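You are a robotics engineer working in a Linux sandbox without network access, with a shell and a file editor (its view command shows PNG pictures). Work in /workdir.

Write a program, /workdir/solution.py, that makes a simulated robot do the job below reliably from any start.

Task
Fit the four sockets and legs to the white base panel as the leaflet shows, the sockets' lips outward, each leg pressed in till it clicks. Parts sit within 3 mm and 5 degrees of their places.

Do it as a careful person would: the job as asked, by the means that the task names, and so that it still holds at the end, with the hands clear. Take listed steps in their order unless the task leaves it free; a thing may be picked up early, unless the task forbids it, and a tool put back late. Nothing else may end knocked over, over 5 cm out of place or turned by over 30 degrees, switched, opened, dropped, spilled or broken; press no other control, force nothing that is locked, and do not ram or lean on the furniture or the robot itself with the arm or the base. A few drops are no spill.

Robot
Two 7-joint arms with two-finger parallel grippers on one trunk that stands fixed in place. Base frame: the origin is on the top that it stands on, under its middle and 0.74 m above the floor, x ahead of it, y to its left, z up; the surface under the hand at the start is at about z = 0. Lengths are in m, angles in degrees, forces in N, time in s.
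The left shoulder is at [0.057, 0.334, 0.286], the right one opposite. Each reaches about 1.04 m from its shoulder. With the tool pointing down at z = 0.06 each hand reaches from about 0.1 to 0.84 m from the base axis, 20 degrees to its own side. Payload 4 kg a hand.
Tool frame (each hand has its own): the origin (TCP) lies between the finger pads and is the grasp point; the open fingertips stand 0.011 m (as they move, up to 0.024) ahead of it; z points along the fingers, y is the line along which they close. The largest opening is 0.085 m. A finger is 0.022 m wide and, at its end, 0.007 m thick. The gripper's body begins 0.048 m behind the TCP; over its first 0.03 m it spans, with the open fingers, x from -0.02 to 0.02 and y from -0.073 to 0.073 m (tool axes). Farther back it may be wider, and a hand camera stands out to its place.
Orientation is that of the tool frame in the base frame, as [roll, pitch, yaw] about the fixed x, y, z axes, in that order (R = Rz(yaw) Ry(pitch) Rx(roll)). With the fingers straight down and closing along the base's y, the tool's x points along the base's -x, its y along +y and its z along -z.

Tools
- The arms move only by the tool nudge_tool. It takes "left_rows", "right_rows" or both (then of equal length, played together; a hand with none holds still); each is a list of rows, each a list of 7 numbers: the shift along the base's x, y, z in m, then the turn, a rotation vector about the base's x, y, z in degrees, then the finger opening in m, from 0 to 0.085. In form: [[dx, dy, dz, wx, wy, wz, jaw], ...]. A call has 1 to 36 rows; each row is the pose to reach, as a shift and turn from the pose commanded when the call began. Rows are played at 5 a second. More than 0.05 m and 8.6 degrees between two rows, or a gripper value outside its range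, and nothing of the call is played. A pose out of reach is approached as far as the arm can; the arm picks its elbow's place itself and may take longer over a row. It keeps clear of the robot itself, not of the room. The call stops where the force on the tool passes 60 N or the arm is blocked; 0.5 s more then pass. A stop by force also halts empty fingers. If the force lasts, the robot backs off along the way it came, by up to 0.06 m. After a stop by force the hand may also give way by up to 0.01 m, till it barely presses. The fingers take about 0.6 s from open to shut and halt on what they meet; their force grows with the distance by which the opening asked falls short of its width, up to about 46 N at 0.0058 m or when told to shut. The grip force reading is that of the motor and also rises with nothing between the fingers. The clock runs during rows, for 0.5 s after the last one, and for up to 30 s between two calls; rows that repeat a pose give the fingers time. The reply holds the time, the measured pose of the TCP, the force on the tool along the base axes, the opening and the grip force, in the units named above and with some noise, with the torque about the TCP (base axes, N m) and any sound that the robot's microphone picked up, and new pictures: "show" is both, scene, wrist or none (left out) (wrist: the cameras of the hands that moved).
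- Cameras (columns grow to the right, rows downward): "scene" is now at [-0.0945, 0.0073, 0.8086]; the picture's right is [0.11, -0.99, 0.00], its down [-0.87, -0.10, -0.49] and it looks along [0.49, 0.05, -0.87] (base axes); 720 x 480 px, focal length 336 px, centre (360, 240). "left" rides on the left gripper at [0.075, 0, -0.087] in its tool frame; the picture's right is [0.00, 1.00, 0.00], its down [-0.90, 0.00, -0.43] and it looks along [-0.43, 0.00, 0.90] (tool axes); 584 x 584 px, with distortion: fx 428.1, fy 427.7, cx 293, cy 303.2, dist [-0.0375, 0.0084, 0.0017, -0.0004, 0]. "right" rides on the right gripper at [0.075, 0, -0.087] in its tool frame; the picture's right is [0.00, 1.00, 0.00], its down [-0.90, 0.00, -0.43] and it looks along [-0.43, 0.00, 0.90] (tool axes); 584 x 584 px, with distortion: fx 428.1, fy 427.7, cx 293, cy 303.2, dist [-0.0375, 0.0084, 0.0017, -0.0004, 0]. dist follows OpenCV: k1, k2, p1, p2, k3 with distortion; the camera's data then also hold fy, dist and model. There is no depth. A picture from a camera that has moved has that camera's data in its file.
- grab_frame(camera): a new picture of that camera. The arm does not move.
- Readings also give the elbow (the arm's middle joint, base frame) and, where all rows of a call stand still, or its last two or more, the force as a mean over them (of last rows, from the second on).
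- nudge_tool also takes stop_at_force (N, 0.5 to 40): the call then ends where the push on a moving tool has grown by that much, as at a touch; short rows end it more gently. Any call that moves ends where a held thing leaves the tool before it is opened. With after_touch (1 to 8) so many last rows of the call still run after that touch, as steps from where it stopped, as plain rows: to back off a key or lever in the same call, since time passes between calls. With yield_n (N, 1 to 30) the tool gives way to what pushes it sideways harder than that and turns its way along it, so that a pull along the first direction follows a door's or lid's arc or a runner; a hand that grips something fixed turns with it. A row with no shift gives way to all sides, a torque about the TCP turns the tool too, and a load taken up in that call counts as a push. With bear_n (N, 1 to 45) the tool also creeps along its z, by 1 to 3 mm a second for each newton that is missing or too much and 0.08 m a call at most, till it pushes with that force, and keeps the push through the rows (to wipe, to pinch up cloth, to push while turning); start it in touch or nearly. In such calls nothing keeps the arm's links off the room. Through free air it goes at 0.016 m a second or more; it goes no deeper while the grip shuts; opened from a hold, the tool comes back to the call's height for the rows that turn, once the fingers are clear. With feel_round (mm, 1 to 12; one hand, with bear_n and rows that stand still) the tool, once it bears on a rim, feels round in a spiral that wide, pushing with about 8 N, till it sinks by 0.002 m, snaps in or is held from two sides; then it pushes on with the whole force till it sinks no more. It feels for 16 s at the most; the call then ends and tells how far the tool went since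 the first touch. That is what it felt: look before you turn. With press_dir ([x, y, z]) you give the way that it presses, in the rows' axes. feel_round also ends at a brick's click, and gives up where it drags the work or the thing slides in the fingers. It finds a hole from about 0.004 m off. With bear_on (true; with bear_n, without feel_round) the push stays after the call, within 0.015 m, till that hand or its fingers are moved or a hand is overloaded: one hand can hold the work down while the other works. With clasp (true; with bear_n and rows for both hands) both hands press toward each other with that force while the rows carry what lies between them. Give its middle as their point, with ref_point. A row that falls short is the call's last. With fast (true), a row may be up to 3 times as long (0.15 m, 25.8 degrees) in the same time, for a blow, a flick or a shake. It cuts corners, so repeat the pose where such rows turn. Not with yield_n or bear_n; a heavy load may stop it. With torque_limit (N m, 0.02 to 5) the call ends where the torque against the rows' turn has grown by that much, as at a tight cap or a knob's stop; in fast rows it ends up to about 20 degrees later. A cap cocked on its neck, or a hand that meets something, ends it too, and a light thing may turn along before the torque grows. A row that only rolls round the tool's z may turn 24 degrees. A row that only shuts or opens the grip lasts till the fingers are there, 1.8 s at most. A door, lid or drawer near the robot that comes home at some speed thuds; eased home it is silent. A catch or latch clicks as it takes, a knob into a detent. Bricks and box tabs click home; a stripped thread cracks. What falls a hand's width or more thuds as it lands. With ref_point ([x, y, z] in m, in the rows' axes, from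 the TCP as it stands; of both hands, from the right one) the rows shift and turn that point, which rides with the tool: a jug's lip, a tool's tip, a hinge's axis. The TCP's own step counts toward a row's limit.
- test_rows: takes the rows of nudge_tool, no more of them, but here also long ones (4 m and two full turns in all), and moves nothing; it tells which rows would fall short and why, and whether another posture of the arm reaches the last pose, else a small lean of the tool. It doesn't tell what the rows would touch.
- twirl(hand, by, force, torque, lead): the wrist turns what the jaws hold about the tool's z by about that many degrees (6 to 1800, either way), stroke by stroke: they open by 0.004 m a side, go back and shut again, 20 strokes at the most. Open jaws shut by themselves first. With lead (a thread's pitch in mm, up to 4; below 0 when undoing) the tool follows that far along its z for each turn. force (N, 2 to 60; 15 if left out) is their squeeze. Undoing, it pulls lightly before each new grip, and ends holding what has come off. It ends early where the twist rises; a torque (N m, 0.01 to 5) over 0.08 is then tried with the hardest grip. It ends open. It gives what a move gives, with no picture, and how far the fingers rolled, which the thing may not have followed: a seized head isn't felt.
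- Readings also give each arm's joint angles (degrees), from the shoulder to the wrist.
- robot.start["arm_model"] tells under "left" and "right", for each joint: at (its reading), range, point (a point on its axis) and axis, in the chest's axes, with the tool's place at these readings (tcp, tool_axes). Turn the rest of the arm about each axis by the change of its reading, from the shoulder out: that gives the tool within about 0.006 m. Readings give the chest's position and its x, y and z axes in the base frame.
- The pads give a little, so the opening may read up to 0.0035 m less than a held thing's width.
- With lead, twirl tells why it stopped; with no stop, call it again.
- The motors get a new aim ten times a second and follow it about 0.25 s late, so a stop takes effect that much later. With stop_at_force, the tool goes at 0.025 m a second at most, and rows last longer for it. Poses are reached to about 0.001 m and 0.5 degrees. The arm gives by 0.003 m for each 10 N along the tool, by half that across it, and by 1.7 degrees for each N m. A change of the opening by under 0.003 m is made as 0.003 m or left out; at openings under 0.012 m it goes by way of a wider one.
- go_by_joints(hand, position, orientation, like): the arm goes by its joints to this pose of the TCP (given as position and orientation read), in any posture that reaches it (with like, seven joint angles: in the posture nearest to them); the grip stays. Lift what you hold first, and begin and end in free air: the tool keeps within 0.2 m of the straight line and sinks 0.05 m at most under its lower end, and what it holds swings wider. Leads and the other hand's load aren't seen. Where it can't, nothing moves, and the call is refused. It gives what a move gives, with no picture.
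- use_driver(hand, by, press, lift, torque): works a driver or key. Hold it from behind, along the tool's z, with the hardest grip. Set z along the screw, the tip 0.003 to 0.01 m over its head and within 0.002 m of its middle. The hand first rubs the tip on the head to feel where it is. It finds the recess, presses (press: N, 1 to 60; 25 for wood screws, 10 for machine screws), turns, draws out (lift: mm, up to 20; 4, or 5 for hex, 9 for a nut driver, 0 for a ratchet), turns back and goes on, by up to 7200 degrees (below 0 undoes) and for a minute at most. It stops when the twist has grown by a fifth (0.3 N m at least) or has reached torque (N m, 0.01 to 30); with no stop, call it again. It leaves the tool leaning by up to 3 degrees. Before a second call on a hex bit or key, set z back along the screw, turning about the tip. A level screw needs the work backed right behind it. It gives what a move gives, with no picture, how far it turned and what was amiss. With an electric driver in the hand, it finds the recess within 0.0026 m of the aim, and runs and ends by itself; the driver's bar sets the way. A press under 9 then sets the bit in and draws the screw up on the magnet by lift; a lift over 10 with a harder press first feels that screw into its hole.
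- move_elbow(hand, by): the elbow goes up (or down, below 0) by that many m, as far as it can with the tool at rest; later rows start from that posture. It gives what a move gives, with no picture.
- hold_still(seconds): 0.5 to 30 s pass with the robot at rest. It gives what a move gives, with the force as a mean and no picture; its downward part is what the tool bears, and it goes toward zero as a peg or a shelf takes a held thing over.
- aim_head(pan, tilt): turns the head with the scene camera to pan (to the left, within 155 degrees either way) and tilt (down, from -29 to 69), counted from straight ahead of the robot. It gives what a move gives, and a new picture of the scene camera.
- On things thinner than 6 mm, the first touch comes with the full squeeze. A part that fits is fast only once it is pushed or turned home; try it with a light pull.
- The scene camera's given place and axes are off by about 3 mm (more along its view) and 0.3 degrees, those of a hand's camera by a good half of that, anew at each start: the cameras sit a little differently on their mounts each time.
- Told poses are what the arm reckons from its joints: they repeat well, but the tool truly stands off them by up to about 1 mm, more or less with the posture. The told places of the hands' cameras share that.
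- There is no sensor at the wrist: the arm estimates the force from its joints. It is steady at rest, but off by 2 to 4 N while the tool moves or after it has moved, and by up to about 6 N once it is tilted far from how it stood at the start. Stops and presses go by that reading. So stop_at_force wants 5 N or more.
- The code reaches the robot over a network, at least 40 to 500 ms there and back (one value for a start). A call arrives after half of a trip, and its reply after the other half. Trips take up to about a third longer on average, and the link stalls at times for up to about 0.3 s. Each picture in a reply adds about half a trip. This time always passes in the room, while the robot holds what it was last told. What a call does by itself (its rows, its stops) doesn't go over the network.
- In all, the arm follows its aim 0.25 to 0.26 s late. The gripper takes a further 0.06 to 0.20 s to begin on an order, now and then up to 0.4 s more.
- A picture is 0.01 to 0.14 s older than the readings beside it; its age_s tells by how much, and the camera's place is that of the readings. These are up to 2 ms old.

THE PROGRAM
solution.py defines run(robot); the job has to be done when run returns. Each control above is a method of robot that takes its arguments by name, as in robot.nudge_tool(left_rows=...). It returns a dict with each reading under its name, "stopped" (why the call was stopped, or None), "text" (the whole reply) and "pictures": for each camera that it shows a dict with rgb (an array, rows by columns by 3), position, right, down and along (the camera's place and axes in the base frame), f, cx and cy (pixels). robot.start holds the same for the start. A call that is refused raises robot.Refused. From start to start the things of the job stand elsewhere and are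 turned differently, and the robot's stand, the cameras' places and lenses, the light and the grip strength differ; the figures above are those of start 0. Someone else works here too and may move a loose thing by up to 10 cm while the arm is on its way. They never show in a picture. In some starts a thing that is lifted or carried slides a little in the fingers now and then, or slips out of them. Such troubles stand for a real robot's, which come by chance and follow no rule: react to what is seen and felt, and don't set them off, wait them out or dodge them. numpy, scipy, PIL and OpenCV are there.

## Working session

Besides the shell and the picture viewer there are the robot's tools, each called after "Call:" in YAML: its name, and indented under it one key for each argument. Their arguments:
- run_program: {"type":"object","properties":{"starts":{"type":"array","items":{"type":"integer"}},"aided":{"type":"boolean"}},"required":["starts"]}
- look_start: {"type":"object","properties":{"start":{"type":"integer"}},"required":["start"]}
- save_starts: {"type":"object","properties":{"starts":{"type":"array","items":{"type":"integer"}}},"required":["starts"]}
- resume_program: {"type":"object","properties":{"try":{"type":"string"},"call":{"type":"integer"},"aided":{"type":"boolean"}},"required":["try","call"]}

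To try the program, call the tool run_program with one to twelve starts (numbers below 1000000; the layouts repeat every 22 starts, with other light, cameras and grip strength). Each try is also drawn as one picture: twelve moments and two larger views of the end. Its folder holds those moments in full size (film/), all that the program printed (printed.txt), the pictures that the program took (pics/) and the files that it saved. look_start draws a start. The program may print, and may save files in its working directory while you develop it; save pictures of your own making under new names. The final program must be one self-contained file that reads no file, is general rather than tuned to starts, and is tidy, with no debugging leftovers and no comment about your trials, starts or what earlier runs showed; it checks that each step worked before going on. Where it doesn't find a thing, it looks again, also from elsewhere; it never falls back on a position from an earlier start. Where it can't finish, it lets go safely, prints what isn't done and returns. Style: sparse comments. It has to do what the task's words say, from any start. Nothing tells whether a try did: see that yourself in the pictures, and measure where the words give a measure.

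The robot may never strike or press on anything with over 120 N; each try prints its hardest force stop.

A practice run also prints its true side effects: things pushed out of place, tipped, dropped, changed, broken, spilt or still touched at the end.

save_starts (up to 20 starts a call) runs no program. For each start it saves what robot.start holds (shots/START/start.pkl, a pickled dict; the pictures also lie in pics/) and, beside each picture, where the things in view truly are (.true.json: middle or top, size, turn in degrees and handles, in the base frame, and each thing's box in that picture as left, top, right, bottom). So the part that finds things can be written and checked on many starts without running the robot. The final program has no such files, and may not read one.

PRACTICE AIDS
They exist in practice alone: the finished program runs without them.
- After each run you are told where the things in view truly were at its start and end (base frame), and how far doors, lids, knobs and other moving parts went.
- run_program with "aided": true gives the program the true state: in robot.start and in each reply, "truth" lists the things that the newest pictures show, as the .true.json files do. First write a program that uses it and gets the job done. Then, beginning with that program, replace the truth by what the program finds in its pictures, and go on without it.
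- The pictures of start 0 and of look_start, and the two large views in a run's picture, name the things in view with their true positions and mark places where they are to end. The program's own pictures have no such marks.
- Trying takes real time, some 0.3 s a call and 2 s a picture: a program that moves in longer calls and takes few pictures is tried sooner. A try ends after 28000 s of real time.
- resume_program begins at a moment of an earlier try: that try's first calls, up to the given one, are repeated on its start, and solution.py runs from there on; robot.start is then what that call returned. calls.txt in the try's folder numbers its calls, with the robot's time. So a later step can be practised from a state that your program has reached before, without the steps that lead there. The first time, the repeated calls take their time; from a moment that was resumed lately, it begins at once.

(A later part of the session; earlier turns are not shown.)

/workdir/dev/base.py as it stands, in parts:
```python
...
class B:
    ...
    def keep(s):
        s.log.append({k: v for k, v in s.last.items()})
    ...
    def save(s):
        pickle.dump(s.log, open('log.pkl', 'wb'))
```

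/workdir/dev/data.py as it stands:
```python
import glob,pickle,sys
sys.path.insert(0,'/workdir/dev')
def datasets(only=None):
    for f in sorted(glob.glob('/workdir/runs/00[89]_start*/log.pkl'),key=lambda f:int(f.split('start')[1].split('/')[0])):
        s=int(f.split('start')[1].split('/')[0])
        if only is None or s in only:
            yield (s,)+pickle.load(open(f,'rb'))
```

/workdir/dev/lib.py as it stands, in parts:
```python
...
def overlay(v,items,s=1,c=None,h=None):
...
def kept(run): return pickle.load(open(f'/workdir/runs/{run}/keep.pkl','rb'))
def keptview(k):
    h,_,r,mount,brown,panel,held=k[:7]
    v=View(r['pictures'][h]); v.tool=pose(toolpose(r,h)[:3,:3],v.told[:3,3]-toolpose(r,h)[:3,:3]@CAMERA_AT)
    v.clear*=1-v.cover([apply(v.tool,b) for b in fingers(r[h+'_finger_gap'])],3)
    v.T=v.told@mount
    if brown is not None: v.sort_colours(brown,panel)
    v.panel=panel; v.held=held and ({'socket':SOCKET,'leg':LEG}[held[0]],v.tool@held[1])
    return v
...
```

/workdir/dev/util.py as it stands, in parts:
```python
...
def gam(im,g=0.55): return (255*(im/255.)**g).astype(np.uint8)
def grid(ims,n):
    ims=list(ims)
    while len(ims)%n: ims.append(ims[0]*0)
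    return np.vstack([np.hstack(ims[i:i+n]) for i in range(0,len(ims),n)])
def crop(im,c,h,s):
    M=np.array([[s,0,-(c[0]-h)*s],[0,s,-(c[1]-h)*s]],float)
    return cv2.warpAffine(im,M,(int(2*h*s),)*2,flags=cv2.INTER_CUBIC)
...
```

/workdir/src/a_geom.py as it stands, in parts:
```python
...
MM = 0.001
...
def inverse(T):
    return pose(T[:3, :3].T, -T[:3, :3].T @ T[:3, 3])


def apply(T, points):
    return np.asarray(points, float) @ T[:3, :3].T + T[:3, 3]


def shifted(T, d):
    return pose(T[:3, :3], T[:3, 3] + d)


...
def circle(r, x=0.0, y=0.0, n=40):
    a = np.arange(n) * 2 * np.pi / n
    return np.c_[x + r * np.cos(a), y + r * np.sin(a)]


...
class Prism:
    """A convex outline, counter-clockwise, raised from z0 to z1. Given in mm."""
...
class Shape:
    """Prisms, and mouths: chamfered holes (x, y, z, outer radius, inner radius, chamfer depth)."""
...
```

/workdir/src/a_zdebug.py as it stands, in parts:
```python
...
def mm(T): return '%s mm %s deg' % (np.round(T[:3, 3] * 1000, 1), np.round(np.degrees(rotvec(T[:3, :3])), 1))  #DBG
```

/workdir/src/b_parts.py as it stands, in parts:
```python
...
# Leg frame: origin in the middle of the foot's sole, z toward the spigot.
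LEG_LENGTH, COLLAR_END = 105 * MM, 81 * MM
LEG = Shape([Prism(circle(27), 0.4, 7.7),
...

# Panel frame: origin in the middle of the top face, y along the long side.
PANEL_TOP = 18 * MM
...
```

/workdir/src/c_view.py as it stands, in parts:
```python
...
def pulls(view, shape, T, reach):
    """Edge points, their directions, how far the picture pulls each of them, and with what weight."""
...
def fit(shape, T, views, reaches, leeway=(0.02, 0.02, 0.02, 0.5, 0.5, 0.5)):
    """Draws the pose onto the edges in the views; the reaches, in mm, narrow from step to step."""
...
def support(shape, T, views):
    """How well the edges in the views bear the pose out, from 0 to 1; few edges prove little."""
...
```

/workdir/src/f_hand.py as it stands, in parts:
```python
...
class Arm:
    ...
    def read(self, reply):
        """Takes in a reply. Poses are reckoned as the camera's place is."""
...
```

```bash
cd /workdir && cat dev/util.py && ls runs/013_start0 && cat runs/013_start0/dbg.txt | grep -n "LEG\|leg\|view" | sed -n '30,200p' | cut -c1-200
```

```text
import pickle,cv2,json,numpy as np
from scipy.spatial.transform import Rotation as Rot
def proj(p,X):
    X=np.atleast_2d(X)-p['position']
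    x=X@p['right']/(X@p['along']); y=X@p['down']/(X@p['along'])
    if 'dist' in p:
        k1,k2,p1,p2,k3=p['dist']; r=x*x+y*y; g=1+r*(k1+r*(k2+r*k3))
        x,y=x*g+2*p1*x*y+p2*(r+2*x*x), y*g+p1*(r+2*y*y)+2*p2*x*y
    return np.c_[p['cx']+p['f']*x,p['cy']+p.get('fy',p['f'])*y]
def gam(im,g=0.55): return (255*(im/255.)**g).astype(np.uint8)
def grid(ims,n):
    ims=list(ims)
    while len(ims)%n: ims.append(ims[0]*0)
    return np.vstack([np.hstack(ims[i:i+n]) for i in range(0,len(ims),n)])
def crop(im,c,h,s):
    M=np.array([[s,0,-(c[0]-h)*s],[0,s,-(c[1]-h)*s]],float)
    return cv2.warpAffine(im,M,(int(2*h*s),)*2,flags=cv2.INTER_CUBIC)
def save(n,im): cv2.imwrite('/workdir/v/'+n,np.ascontiguousarray(im[...,::-1]) if im.ndim==3 else im)
def loadpic(path):
    p={k:(np.array(v) if isinstance(v,list) else v) for k,v in json.load(open(path[:-4]+'.json')).items()}
    p['rgb']=cv2.imread(path)[...,::-1].copy(); return p
def ray(p,uv):
    uv=np.atleast_2d(np.array(uv,float))
    K=np.array([[p['f'],0,p['cx']],[0,p.get('fy',p['f']),p['cy']],[0,0,1]])
    n=cv2.undistortPoints(uv[:,None],K,np.array(p.get('dist',np.zeros(5)),float))[:,0]
    return n[:,:1]*p['right']+n[:,1:]*p['down']+p['along']
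def back(p,uv,z):
    d=ray(p,uv); return p['position']+d*((z-p['position'][2])/d[:,2:])
calls.txt
dbg.txt
film
film.png
keep.pkl
pics
printed.txt
solution.py
95:  view #21
102:  view #22
104:  view #23
110:  view #24
113:  view #25
118:  view #26
121:  view #27
125:  view #28
132:  view #29
134:  view #30
141:  view #31
144:  view #32
149:  view #33
153:  view #34
157:  view #35
164:  view #36
166:  view #37
169:== step left leg [0.554 0.293 0.04 ] 1
173:  view #38
174:lying leg moved [-0.808  0.7   -0.517  0.312 -0.193  0.298] rating 0.41
176:  view #39
177:lying leg moved [ 0.276 -0.217  0.199  0.09   0.246  0.049] rating 0.41
181:  view #40
182:held leg slid [-0.827  0.123  0.349 -1.161 -0.553  0.804] ratings [0.349 0.38  0.313]
184:  view #41
185:held leg slid [ 0.355  0.29  -0.139 -3.39   0.03   1.245] ratings [0.344 0.323 0.208]
188:  view #42
189:held leg slid [-0.195 -0.041  0.248  0.523  0.328 -0.656] ratings [0.337 0.213 0.193]
192:leg height 2.0
194:leg height 0.9 [-3.8  3.8 28. ]
197:  view #43
198:== step right leg [ 0.561 -0.295  0.04 ] 3
202:  view #44
203:lying leg moved [ 0.571  1.208  0.061  0.249 -0.191 -0.029] rating 0.40
205:  view #45
206:lying leg moved [-0.293 -0.282 -0.254  0.354  0.05  -0.187] rating 0.38
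210:  view #46
211:held leg slid [ 0.035  0.139  0.267 -2.486 -1.243 -0.101] ratings [0.435 0.422 0.231]
213:  view #47
214:held leg slid [-0.177  0.125 -0.132 -0.641 -0.114 -0.002] ratings [0.391 0.332 0.346]
217:  view #48
218:held leg slid [ 0.112 -0.042  0.096 -0.369  0.065  0.014] ratings [0.493 0.402 0.251]
221:leg height 2.2
223:leg height 1.9 [-3.1 -4.1 23.4]
226:  view #49
227:== step left leg [0.554 0.383 0.04 ] 0
231:  view #50
232:lying leg moved [ 0.046  0.64   0.231  0.312 -0.105  0.091] rating 0.40
234:  view #51
235:lying leg moved [-0.242 -0.301 -0.304 -0.184  0.137  0.08 ] rating 0.36
239:  view #52
240:held leg slid [-0.059  0.242  0.77  -6.614 -1.072  1.415] ratings [0.469 0.458 0.249]
243:  view #53
244:held leg slid [ 0.108  0.043 -0.298 10.99  -0.055 -1.502] ratings [0.229 0.25  0.25 ]
247:  view #54
248:held leg slid [-5.516  0.009  4.007  8.401  1.017 -0.312] ratings [0.269 0.231 0.192]
251:leg height 0.8
253:leg height 0.4 [-0.3  1.4 21.2]
256:  view #55
257:== step right leg [ 0.582 -0.383  0.041] 2
```

View /workdir/start0/pics/000_scene.png

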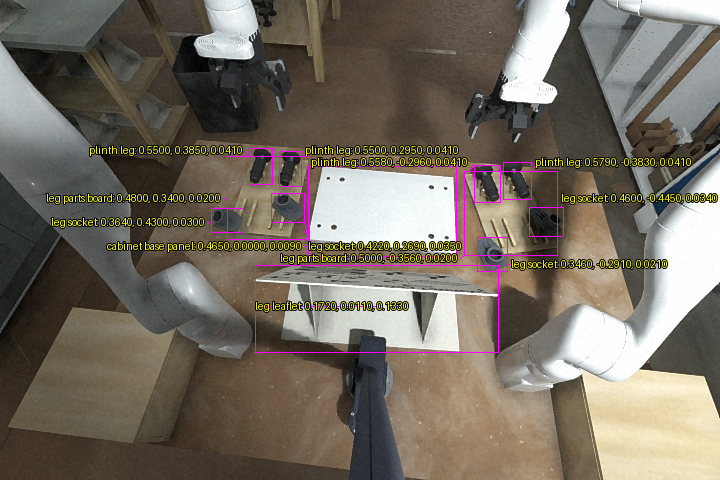

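```bash
cd /workdir && cat > /tmp/a.py <<'E'
exec(open('/workdir/dev/lib.py').read())
K=kept('013_start0')
ims=[]
for i in (40,41,42,52,53,54):
    v=keptview(K[i])
    ims.append(gam(v.rgb.clip(0,255)))
save('a.png',grid(ims,3))
E
python3 /tmp/a.py
```

```text
(no output)
```

View /workdir/v/a.png

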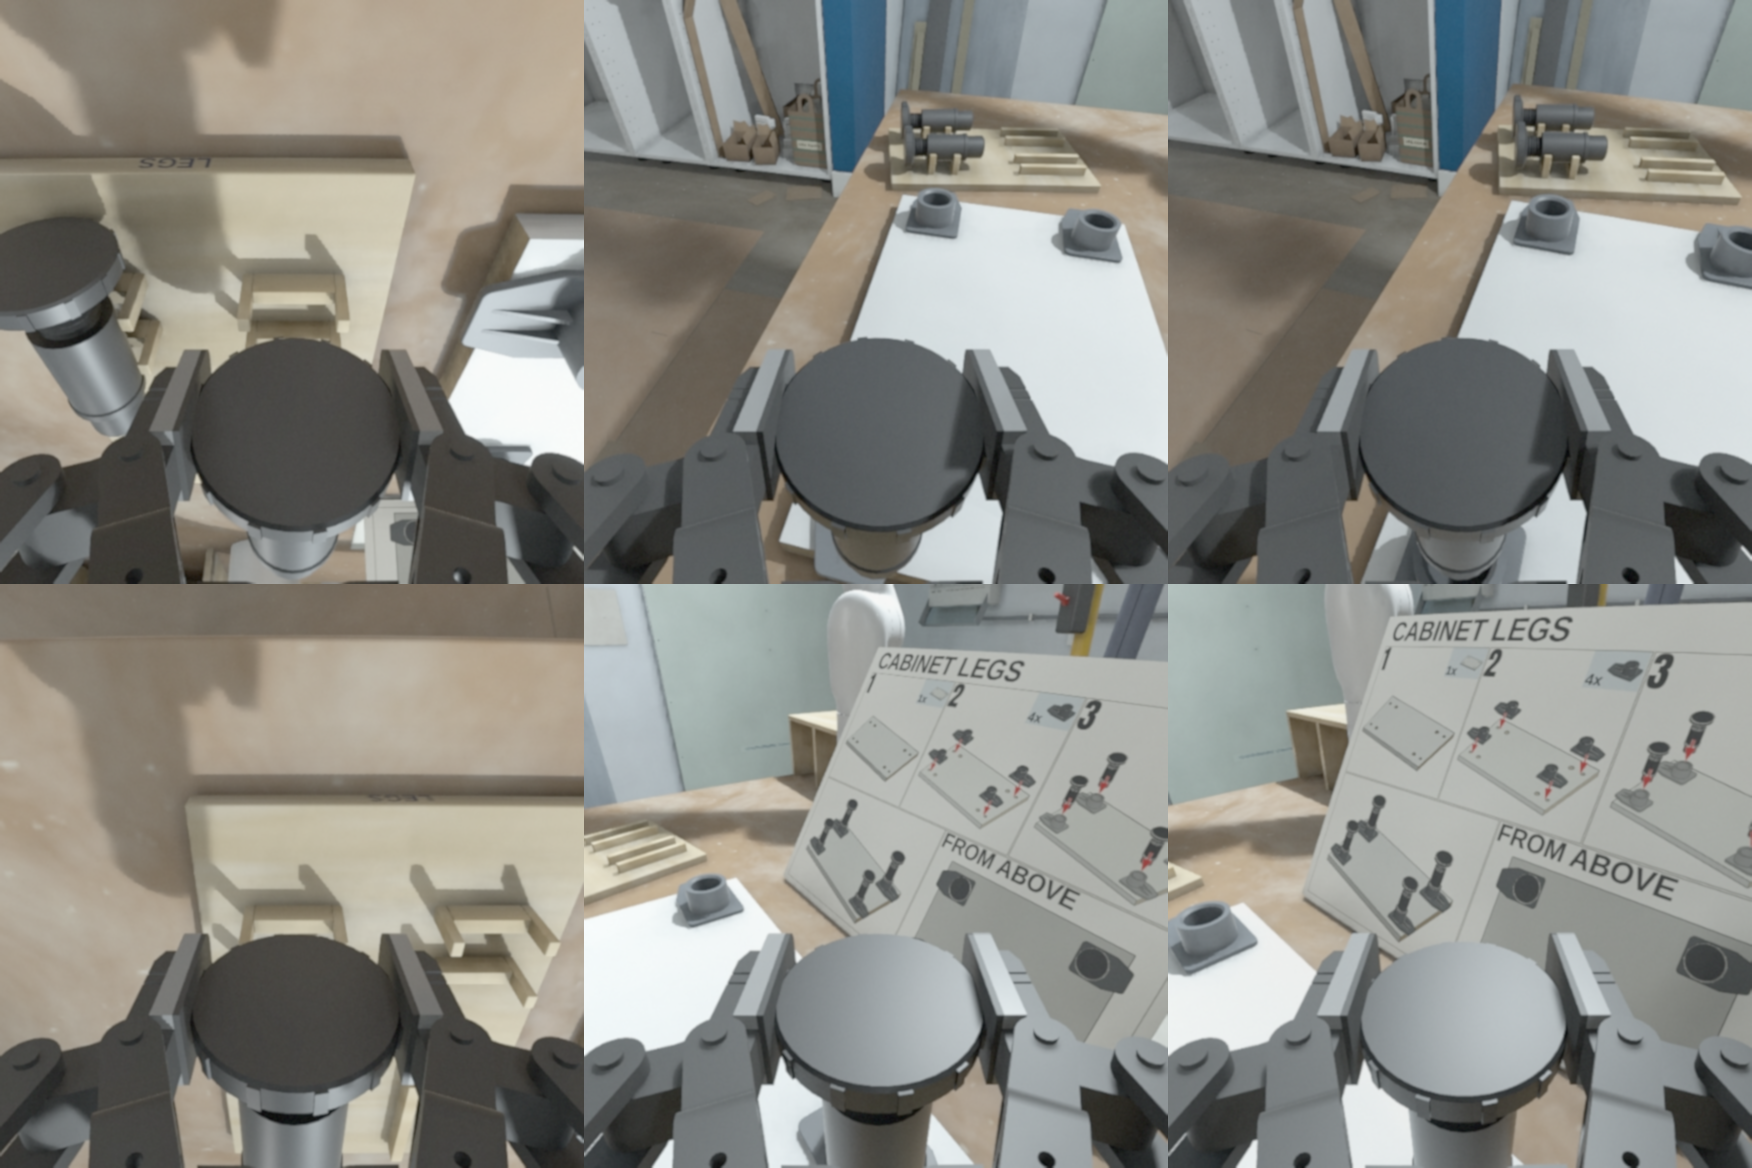

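```bash
cd /workdir && cat > /tmp/a.py <<'E'
exec(open('/workdir/dev/lib.py').read())
K=kept('013_start0')
ims=[]
for i in (46,48,53,54):
    r=K[i][2]; im=r['pictures'][K[i][0]]['rgb']
    ims.append(crop(gam(im),(295,455),130,3))
save('a.png',grid(ims,2))
ims=[]
for i in (38,39,43,55):
    r=K[i][2]; im=r['pictures'][K[i][0]]['rgb']
    ims.append(gam(im))
save('b.png',grid(ims,2))
E
python3 /tmp/a.py
```

```text
(no output)
```

View /workdir/v/a.png

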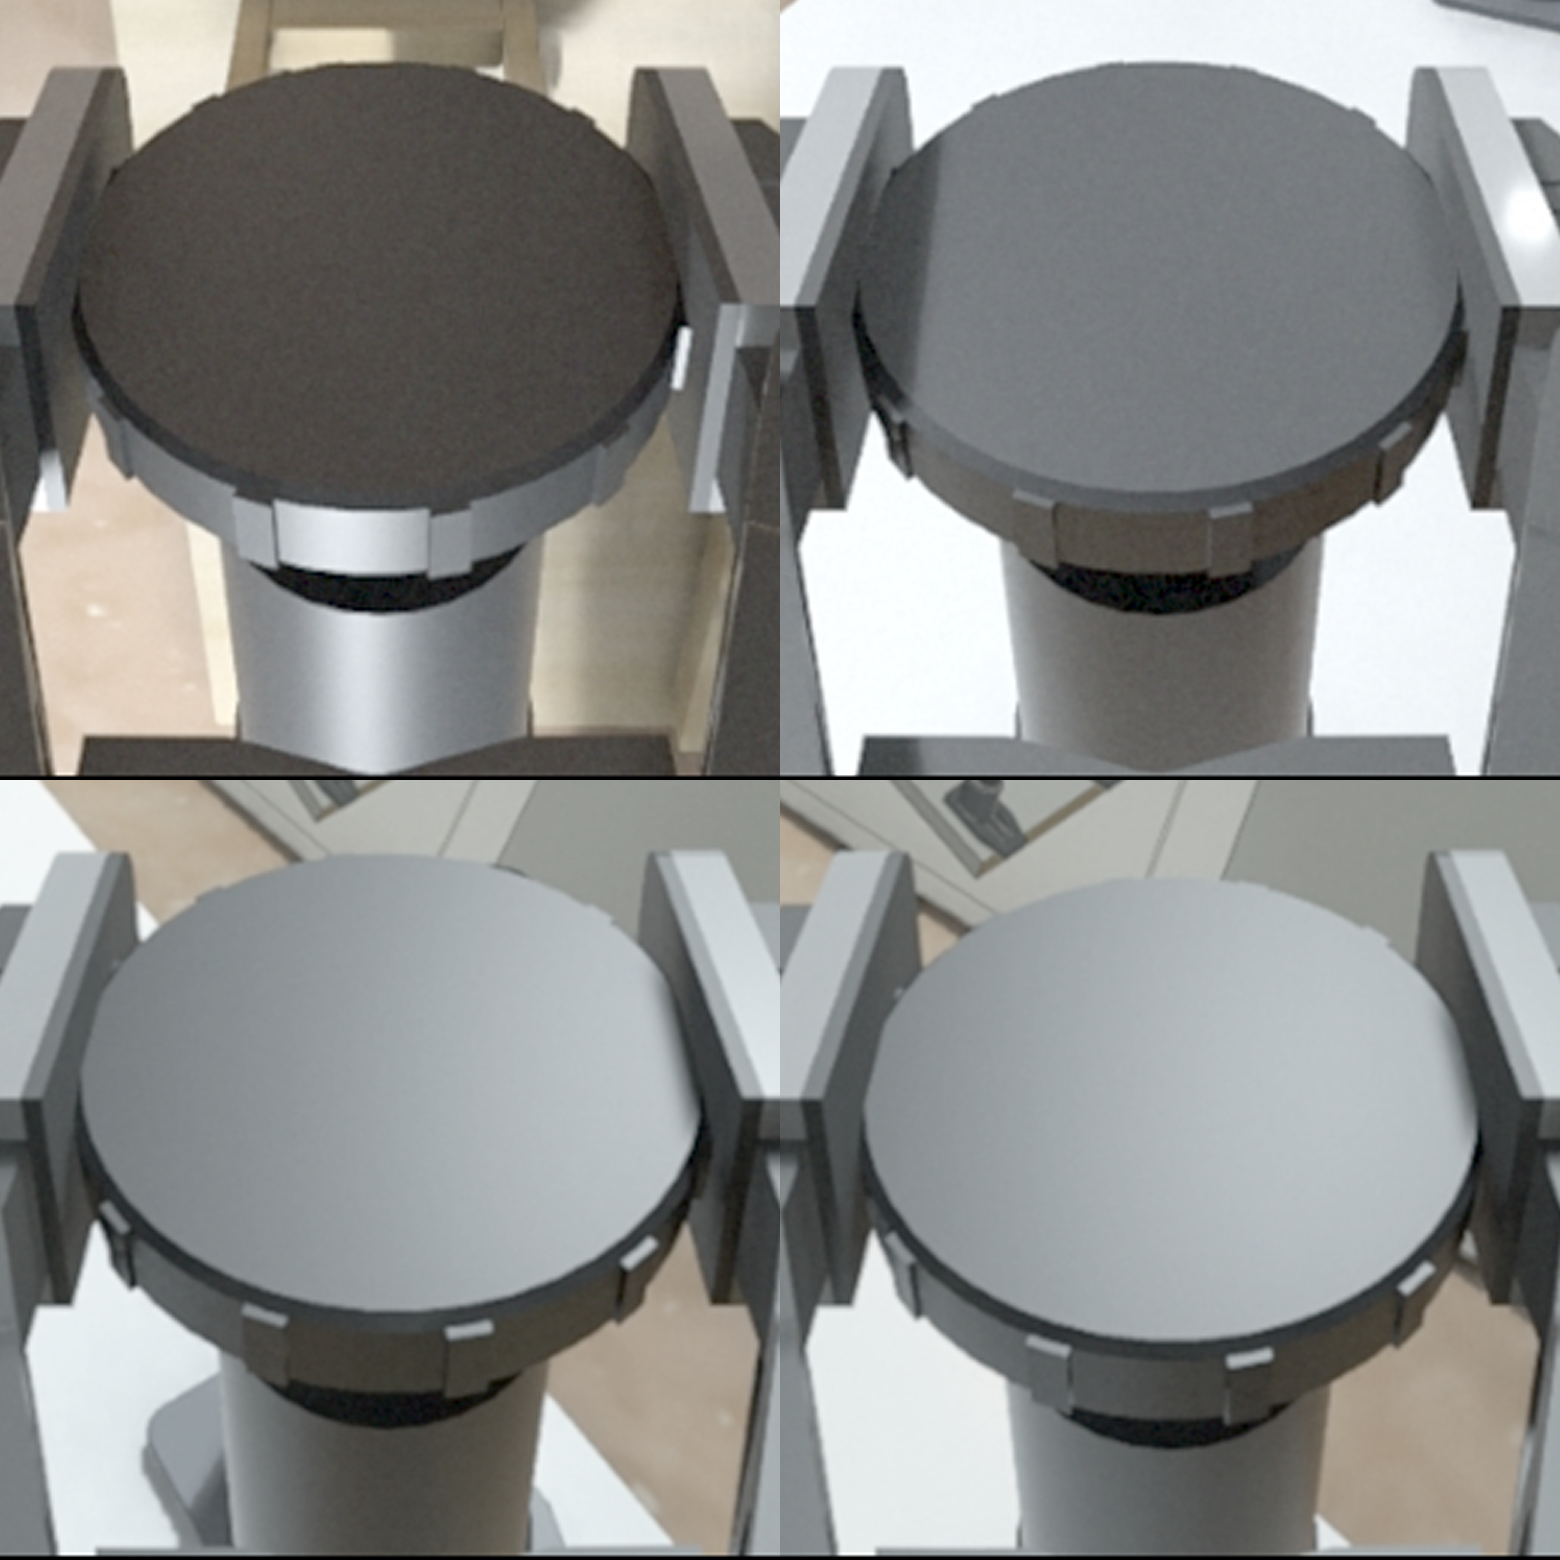

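View /workdir/v/b.png

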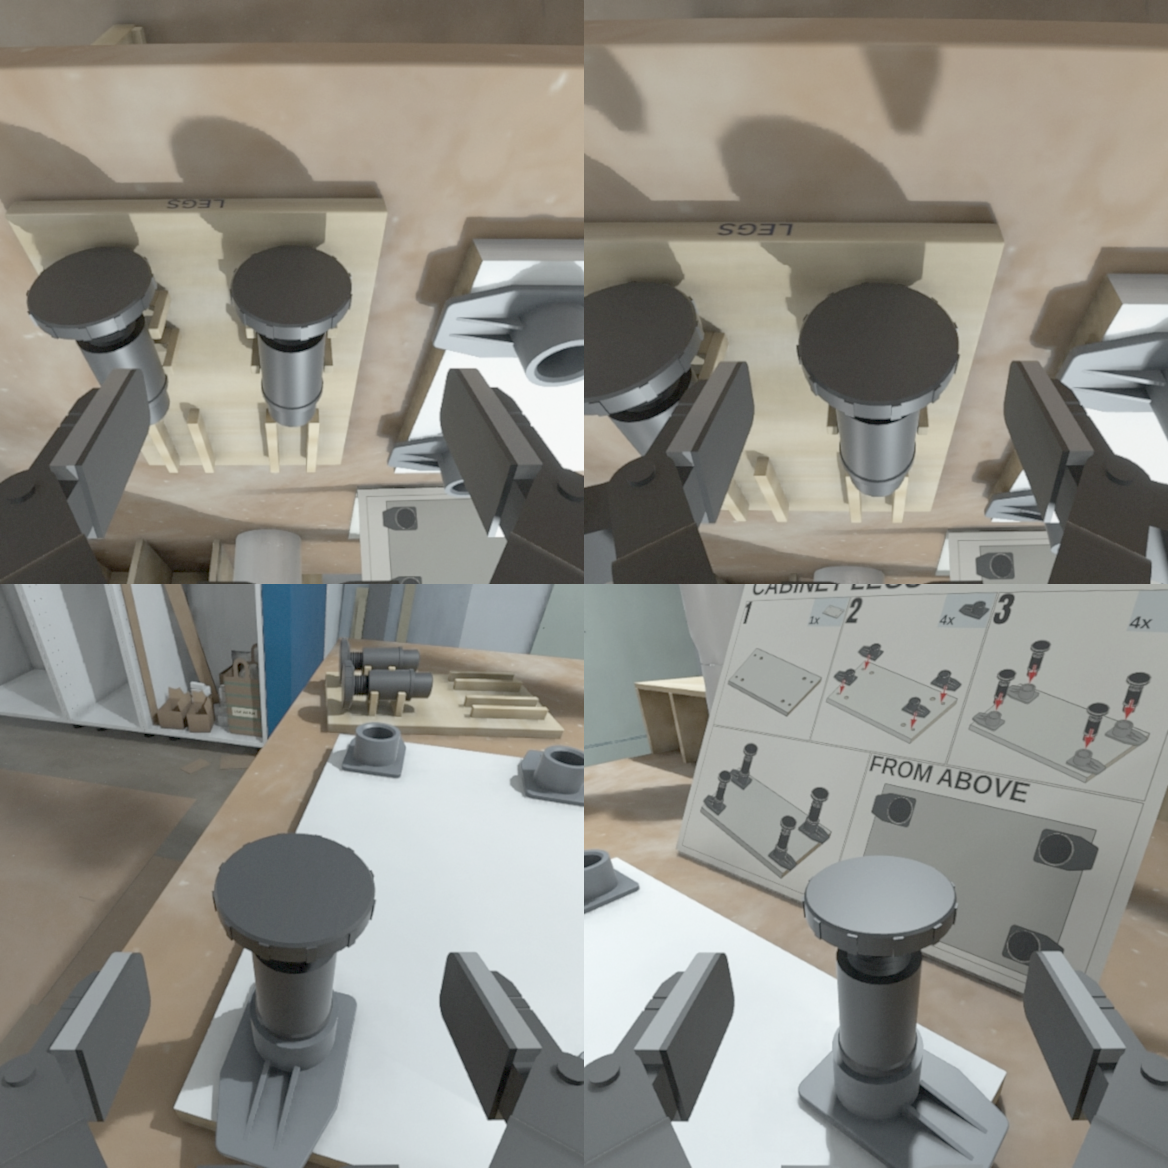

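```bash
cd /workdir && cat > /tmp/a.py <<'E'
exec(open('/workdir/dev/lib.py').read())
K=kept('013_start0')
def model(d):
    return Shape([Prism(circle(d[0]),0,d[2],(True,False)),Prism(circle(d[1]),d[2],d[3]),
             Prism(circle(11.5, n=24), 11.5, d[4], (False, False)),
             Prism(circle(d[5], n=32), d[4], d[6], (True, False)),
             Prism(circle(d[7], n=32), d[6], d[8]),
             Prism(circle(d[9], n=32), d[8], d[10], (False, True))], middle=(0, 0, 48))
d=np.array([26,27,1,8,29.4,16.9,77.3,17.8,81.2,14.4,103.6])
L=model(d)
items=[]
palm=np.array([(x,y,z) for x in (-.02,.02) for y in (-.04,.04) for z in (-.08,-.05)])
for i in (40,41,42,46,47,48,52,53,54):
    v=keptview(K[i]); v.grey=np.ones_like(v.grey)*0.6
    v.clear[568:]=0
    T=fit(L,v.held[1],[v],(3,2,1.2,.8,.6,.5,.4))
    items.append([v,T]); G=inverse(v.tool)@T
    print(i,(G[:3,3]*1e3).round(1),'axis',G[:3,2],'pivot %.1f'%np.degrees(np.arctan2(-G[0,2],G[2,2])),'%.2f'%support(L,T,[v]))
for i,j in ((38,40),(39,40),(44,46),(45,46),(50,52),(51,52)):
    v=keptview(K[i]); v.grey=np.ones_like(v.grey)*0.6
    w=keptview(K[j]); T=shifted(w.held[1],-Z*.06)
    T=fit(L,T,[v],(4,3,2,1.2,.8,.6,.5)); items.append([v,T]); print(i,mm(T),'%.2f'%support(L,T,[v]))
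for it in range(4):
    # joint Gauss-Newton on dims with numerical derivative
    n=len(d); H=np.eye(n)/ (0.0005**2); g=np.zeros(n)
    for item in items:
        v,T=item; T=item[1]=fit(L,T,[v],(.7,.5))
        P,A,pull,w=pulls(v,L,T,0.6)
        Q=apply(inverse(T),P)*1e3; Al=A@T[:3,:3]; r=np.hypot(Q[:,0],Q[:,1]); rad=(Al[:,0]*Q[:,0]+Al[:,1]*Q[:,1])/r
        D=np.zeros((len(P),n))
        for k in (0,1,5,7,9): D[:,k]=(abs(r-d[k])<0.2)*rad
        for k in (2,3,4,6,8,10): D[:,k]=(abs(Q[:,2]-d[k])<0.01)*Al[:,2]
        J=np.c_[A,np.cross(P-T[:3,3],A)]
        Hp=J.T@(J*w[:,None])+np.diag([1e2]*6); B=J.T@(D*w[:,None])
        H+=D.T@(D*w[:,None])-B.T@np.linalg.solve(Hp,B); g+=D.T@(w*pull)-B.T@np.linalg.solve(Hp,J.T@(w*pull))
    H[1,1]+=1e14; g[1]+=1e14*(27.05-d[1])*1e-3
    d=d+np.linalg.solve(H,g)*1e3; L=model(d); print(d.round(2))
for v,T in items[:9]:
    G=inverse(v.tool)@T
    print((G[:3,3]*1e3).round(1),'axis',G[:3,2],'pivot %.1f'%np.degrees(np.arctan2(-G[0,2],G[2,2])),'%.2f'%support(L,T,[v]))
save('a.png',grid([overlay(items[k][0],[(L,items[k][1])],2,(295,455),130) for k in (0,2,3,5,7,8)],3))
E
python3 /tmp/a.py
```

```text
40 [ 3.4  0.2 -1.1] axis [-0.939 -0.003  0.343] pivot 69.9 0.36
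41 [ 4.   0.4 -1.5] axis [-0.943 -0.008  0.332] pivot 70.6 0.40
42 [ 3.6  0.4 -1.1] axis [-0.938 -0.011  0.345] pivot 69.8 0.41
46 [ 4.6  0.2 -0.3] axis [-0.997  0.005  0.078] pivot 85.5 0.44
47 [ 4.5  0.3 -0.5] axis [-0.997  0.008  0.075] pivot 85.7 0.47
48 [ 4.5  0.2 -0.4] axis [-0.997  0.006  0.078] pivot 85.5 0.45
52 [4.6 0.3 0.2] axis [-0.996 -0.015  0.083] pivot 85.2 0.44
53 [ 4.6  0.4 -0.1] axis [-0.997 -0.016  0.081] pivot 85.4 0.43
54 [1.7 0.4 0.1] axis [-0.996 -0.002  0.084] pivot 85.2 0.41
38 [602.9 294.   40.4] mm [-20.3 -87.2  20.7] deg 0.40
39 [602.8 293.5  40.1] mm [-12.5 -88.2  12.6] deg 0.40
44 [ 608.6 -283.2   39.4] mm [ 19.2 -87.    1.3] deg 0.38
45 [ 608.5 -283.4   39.3] mm [ 10.7 -88.6  10.1] deg 0.40
50 [602.8 383.7  40.5] mm [  9.2 -88.5  -9.4] deg 0.41
51 [602.8 383.5  40.1] mm [ 11.2 -88.3 -11.5] deg 0.42
[ 26.08  27.05   0.99   8.12  29.71  16.98  77.61  17.9   81.33  14.38 103.27]
[ 26.1   27.05   1.     8.15  29.77  17.02  77.82  17.93  81.43  14.42 103.04]
[ 26.11  27.05   1.02   8.21  29.79  17.04  77.92  17.92  81.5   14.47 102.91]
[ 26.13  27.05   1.04   8.23  29.8   17.05  77.96  17.94  81.53  14.48 102.84]
[ 3.3  0.2 -0.9] axis [-0.94  -0.001  0.342] pivot 70.0 0.36
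[ 3.8  0.4 -1.3] axis [-0.943 -0.008  0.333] pivot 70.6 0.40
[ 3.4  0.4 -0.8] axis [-0.938 -0.014  0.345] pivot 69.8 0.37
[4.1 0.2 0.2] axis [-0.997  0.006  0.082] pivot 85.3 0.44
[4.  0.3 0.1] axis [-0.997  0.006  0.08 ] pivot 85.4 0.46
[4.1 0.2 0.2] axis [-0.997  0.007  0.082] pivot 85.3 0.45
[4.1 0.3 0.7] axis [-0.996 -0.014  0.087] pivot 85.0 0.42
[4.1 0.4 0.5] axis [-0.996 -0.016  0.086] pivot 85.0 0.44
[1.1 0.3 0.7] axis [-0.996 -0.003  0.091] pivot 84.8 0.45
```

View /workdir/v/a.png

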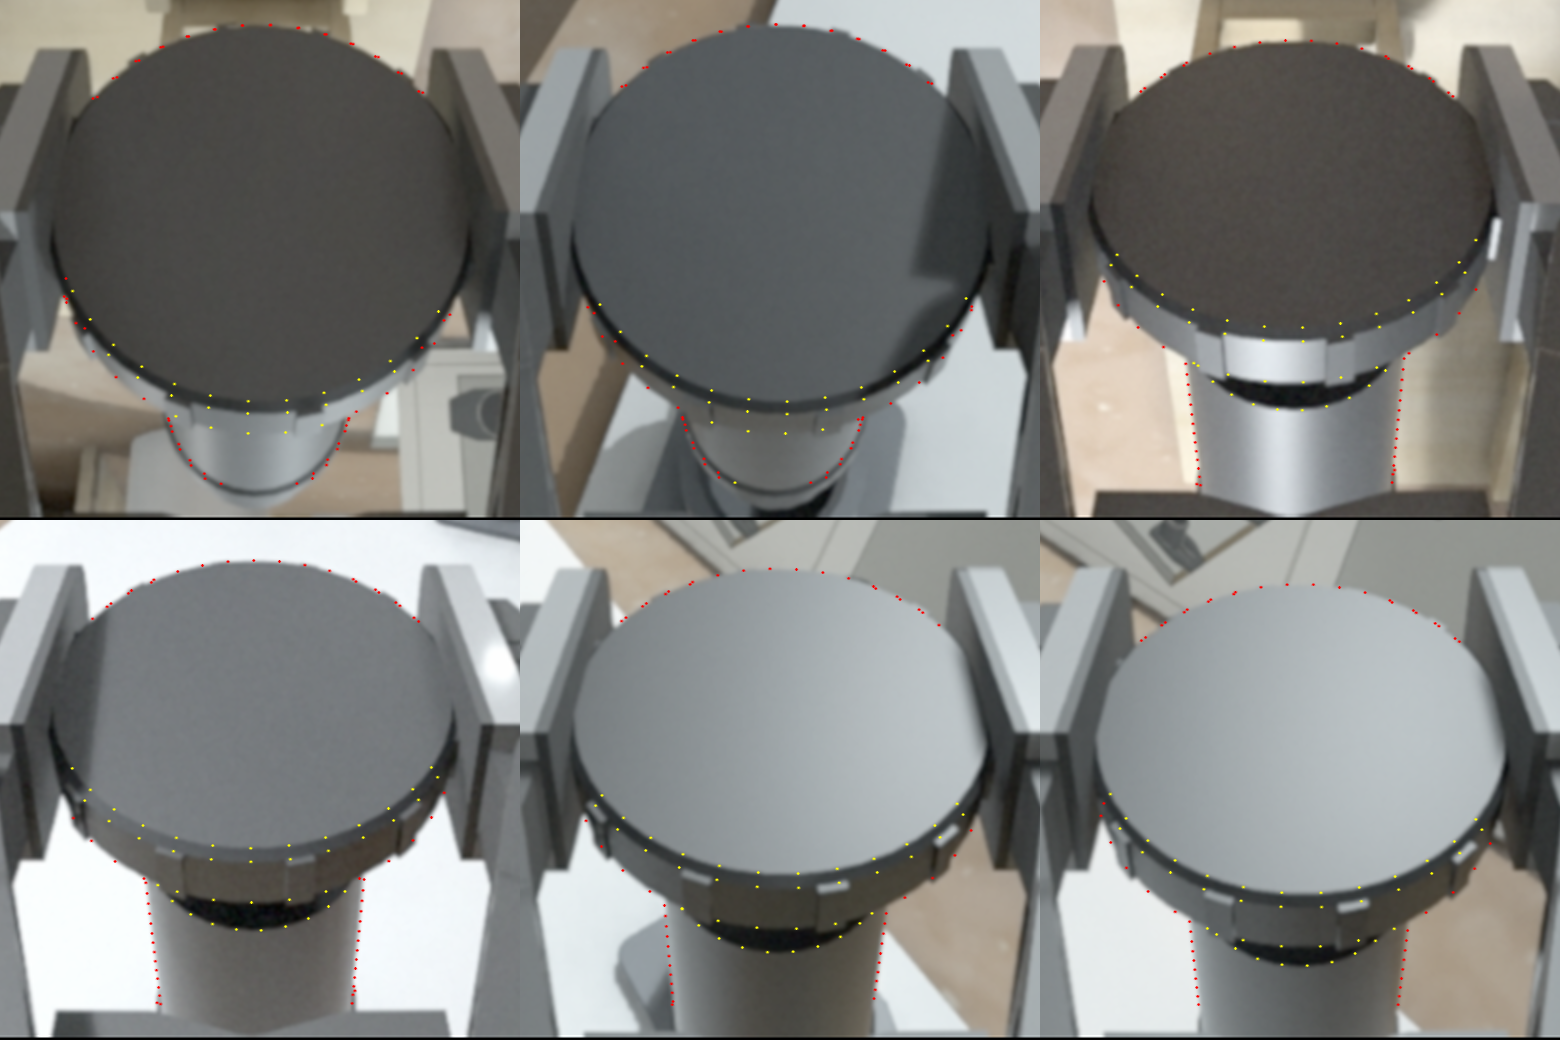

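```bash
cd /workdir && python3 - <<'E'
import re
s=open('src/b_parts.py').read()
a=s.index('LEG_LENGTH, COLLAR_END'); b=s.index('# Panel frame')
s=s[:a]+'''LEG_LENGTH, COLLAR_END = 105 * MM, 82 * MM
LEG = Shape([Prism(circle(26.1), 0, 1, (True, False)),
             Prism(circle(27.05), 1, 8.1),
             Prism(circle(11.5, n=24), 11.5, 29.9, (False, False)),
             Prism(circle(17.05, n=32), 29.9, 78, (True, False)),
             Prism(circle(18, n=32), 78, 81.7),
             Prism(circle(14.5, n=32), 81.7, 103, (False, True))], middle=(0, 0, 48))

'''+s[b:]
open('src/b_parts.py','w').write(s)
E
cat dev/data.py; python3 -c "
import json;t=json.load(open('/workdir/shots/16/pics/000_scene.true.json')); print(t if not isinstance(t,list) else t[:9])" | cut -c1-1500; ls shots/16 shots/16/pics; grep -n "heard" runs/013_start0/dbg.txt | cut -c1-300; python3 -c "
import pickle;K=pickle.load(open('/workdir/runs/013_start0/keep.pkl','rb'));print(K[43][2].keys()); print(K[43][2]['text'][-600:])
s=pickle.load(open('/workdir/shots/0/start.pkl','rb')); print(s['arm_model']['left'])"
```

```text
import glob,pickle,sys
sys.path.insert(0,'/workdir/dev')
def datasets(only=None):
    for f in sorted(glob.glob('/workdir/runs/00[89]_start*/log.pkl'),key=lambda f:int(f.split('start')[1].split('/')[0])):
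        s=int(f.split('start')[1].split('/')[0])
        if only is None or s in only:
            yield (s,)+pickle.load(open(f,'rb'))
{'time_s': 0.0, 'things': [{'name': 'cabinet base panel', 'centre': [0.574, -0.019, 0.009], 'size': [0.4, 0.26, 0.018], 'yaw': 89.0, 'tilt': 0, 'foot_top_z': [0.0, 0.018], 'box': [243, 224, 365, 308]}, {'name': 'leg socket', 'centre': [0.592, -0.518, 0.021], 'size': [0.091, 0.058, 0.042], 'yaw': -49.0, 'tilt': 0, 'foot_top_z': [0.0, 0.042], 'box': [412, 218, 432, 236]}, {'name': 'leg socket', 'centre': [0.483, -0.396, 0.035], 'size': [0.091, 0.058, 0.042], 'yaw': -136.0, 'tilt': 0, 'foot_top_z': [0.014, 0.056], 'box': [393, 240, 421, 260]}, {'name': 'leg socket', 'centre': [0.542, 0.21, 0.025], 'size': [0.091, 0.058, 0.042], 'yaw': 153.0, 'tilt': 5, 'foot_top_z': [0.0, 0.051], 'box': [224, 270, 248, 297]}, {'name': 'leg socket', 'centre': [0.431, 0.273, 0.021], 'size': [0.091, 0.058, 0.042], 'yaw': -93.0, 'tilt': 2, 'foot_top_z': [-0.001, 0.043], 'box': [199, 310, 231, 332]}, {'name': 'plinth leg', 'centre': [0.613, -0.422, 0.041], 'size': [0.053, 0.053, 0.105], 'yaw': 79.0, 'tilt': 91, 'foot_top_z': [0.014, 0.069], 'box': [390, 210, 407, 235]}, {'name': 'plinth leg', 'centre': [0.63, -0.333, 0.041], 'size': [0.053, 0.053, 0.105], 'yaw': 79.0, 'tilt': 91, 'foot_top_z': [0.014, 0.069], 'box': [372, 212, 383, 238]}, {'name': 'plinth leg', 'centre': [0.665, 0.275, 0.041], 'size': [0.053, 0.053, 0.105], 'yaw': 89.0, 'tilt': 91, 'foot_top_z': [0.014, 0.069], 'box': [205, 242, 222, 271]}, {'name': 'plinth leg', 'centre': [0.666, 0.365, 0.041], 'size': [0.053, 0.053, 0.105], 'yaw': 
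shots/16:
pics
start.pkl

shots/16/pics:
000_left.json
000_left.png
000_left.true.json
000_right.json
000_right.png
000_right.true.json
000_scene.json
000_scene.png
000_scene.true.json
193:  l t230.3 n10 [0.551 0.147 0.128] off [ 0.4    0.2    8.898 -0.257  0.167 -0.16 ] F [-3.8  3.8 28. ] gap 0.0524 {'stop_at_force': 35}  ['heard: snap'] q [-54, 86, -72, 109, 10, 19, 88]
dict_keys(['stopped', 'text', 'clock', 'left_position', 'left_orientation', 'left_ft_force', 'left_torque', 'left_finger_gap', 'left_grip_force', 'left_joint angles', 'left_elbow', 'right_position', 'right_orientation', 'right_ft_force', 'right_torque', 'right_finger_gap', 'right_grip_force', 'right_joint angles', 'right_elbow', "left joints allow a turn about the tool's z of", 'chest position', 'chest axes', 'head pan, tilt', 'pictures'])
.1
left_joint angles: [-60.4, 85.9, -73.0, 109.1, 10.9, 24.7, 89.3]
left_elbow: [0.2581, 0.7002, 0.3218]
right_position: [0.4257, -0.4704, 0.3204]
right_orientation: [179.7, -0.2, -0.2]
right_ft_force: [-0.9, 1.5, -1.7]
right_torque: [-0.19, 0.09, -0.07]
right_finger_gap: 0.0851
right_grip_force: 0.1
right_joint angles: [-49.8, 14.8, -37.3, 90.2, 9.4, 77.9, 11.3]
right_elbow: [0.1219, -0.413, 0.694]
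left joints allow a turn about the tool's z of: [140.0, -330.0]
chest position: [-0.0002, 0.0001, 0.2859]
chest axes: [[1.0, 0.0, 0.0], [0.0, 1.0, 0.0], [0.0, 0.0, 1.0]]
head pan, tilt: [6.4, 60.6]
{'at': [-37.82, 26.6, -70.13, 82.73, 24.92, 87.83, 148.79], 'range': [[-175.0, 175.0], [-126.0, 126.0], [-175.0, 175.0], [2.0, 145.0], [-175.0, 175.0], [-117.0, 117.0], [-175.0, 175.0]], 'point': [[0.06, 0.33, -0.1283], [0.0567, 0.3342, 0.0], [0.1272, 0.397, 0.1881], [0.1987, 0.4498, 0.3789], [0.374, 0.3369, 0.3737], [0.4645, 0.282, 0.3697], [0.4644, 0.2818, 0.2023]], 'axis': [[0.0, 0.0, -1.0], [-0.6131, 0.79, 0.0], [0.3537, 0.2745, 0.8942], [0.4559, 0.7841, -0.4211], [0.8549, -0.5174, -0.0378], [0.5178, 0.8555, 0.0], [0.0, 0.0, -1.0]], 'slides': [False, False, False, False, False, False, False], 'tcp': [0.4644, 0.2818, 0.0602], 'tool_axes': [[-1.0, -0.0005, 0.0], [-0.0005, 1.0, 0.0], [0.0, 0.0, -1.0]]}
```

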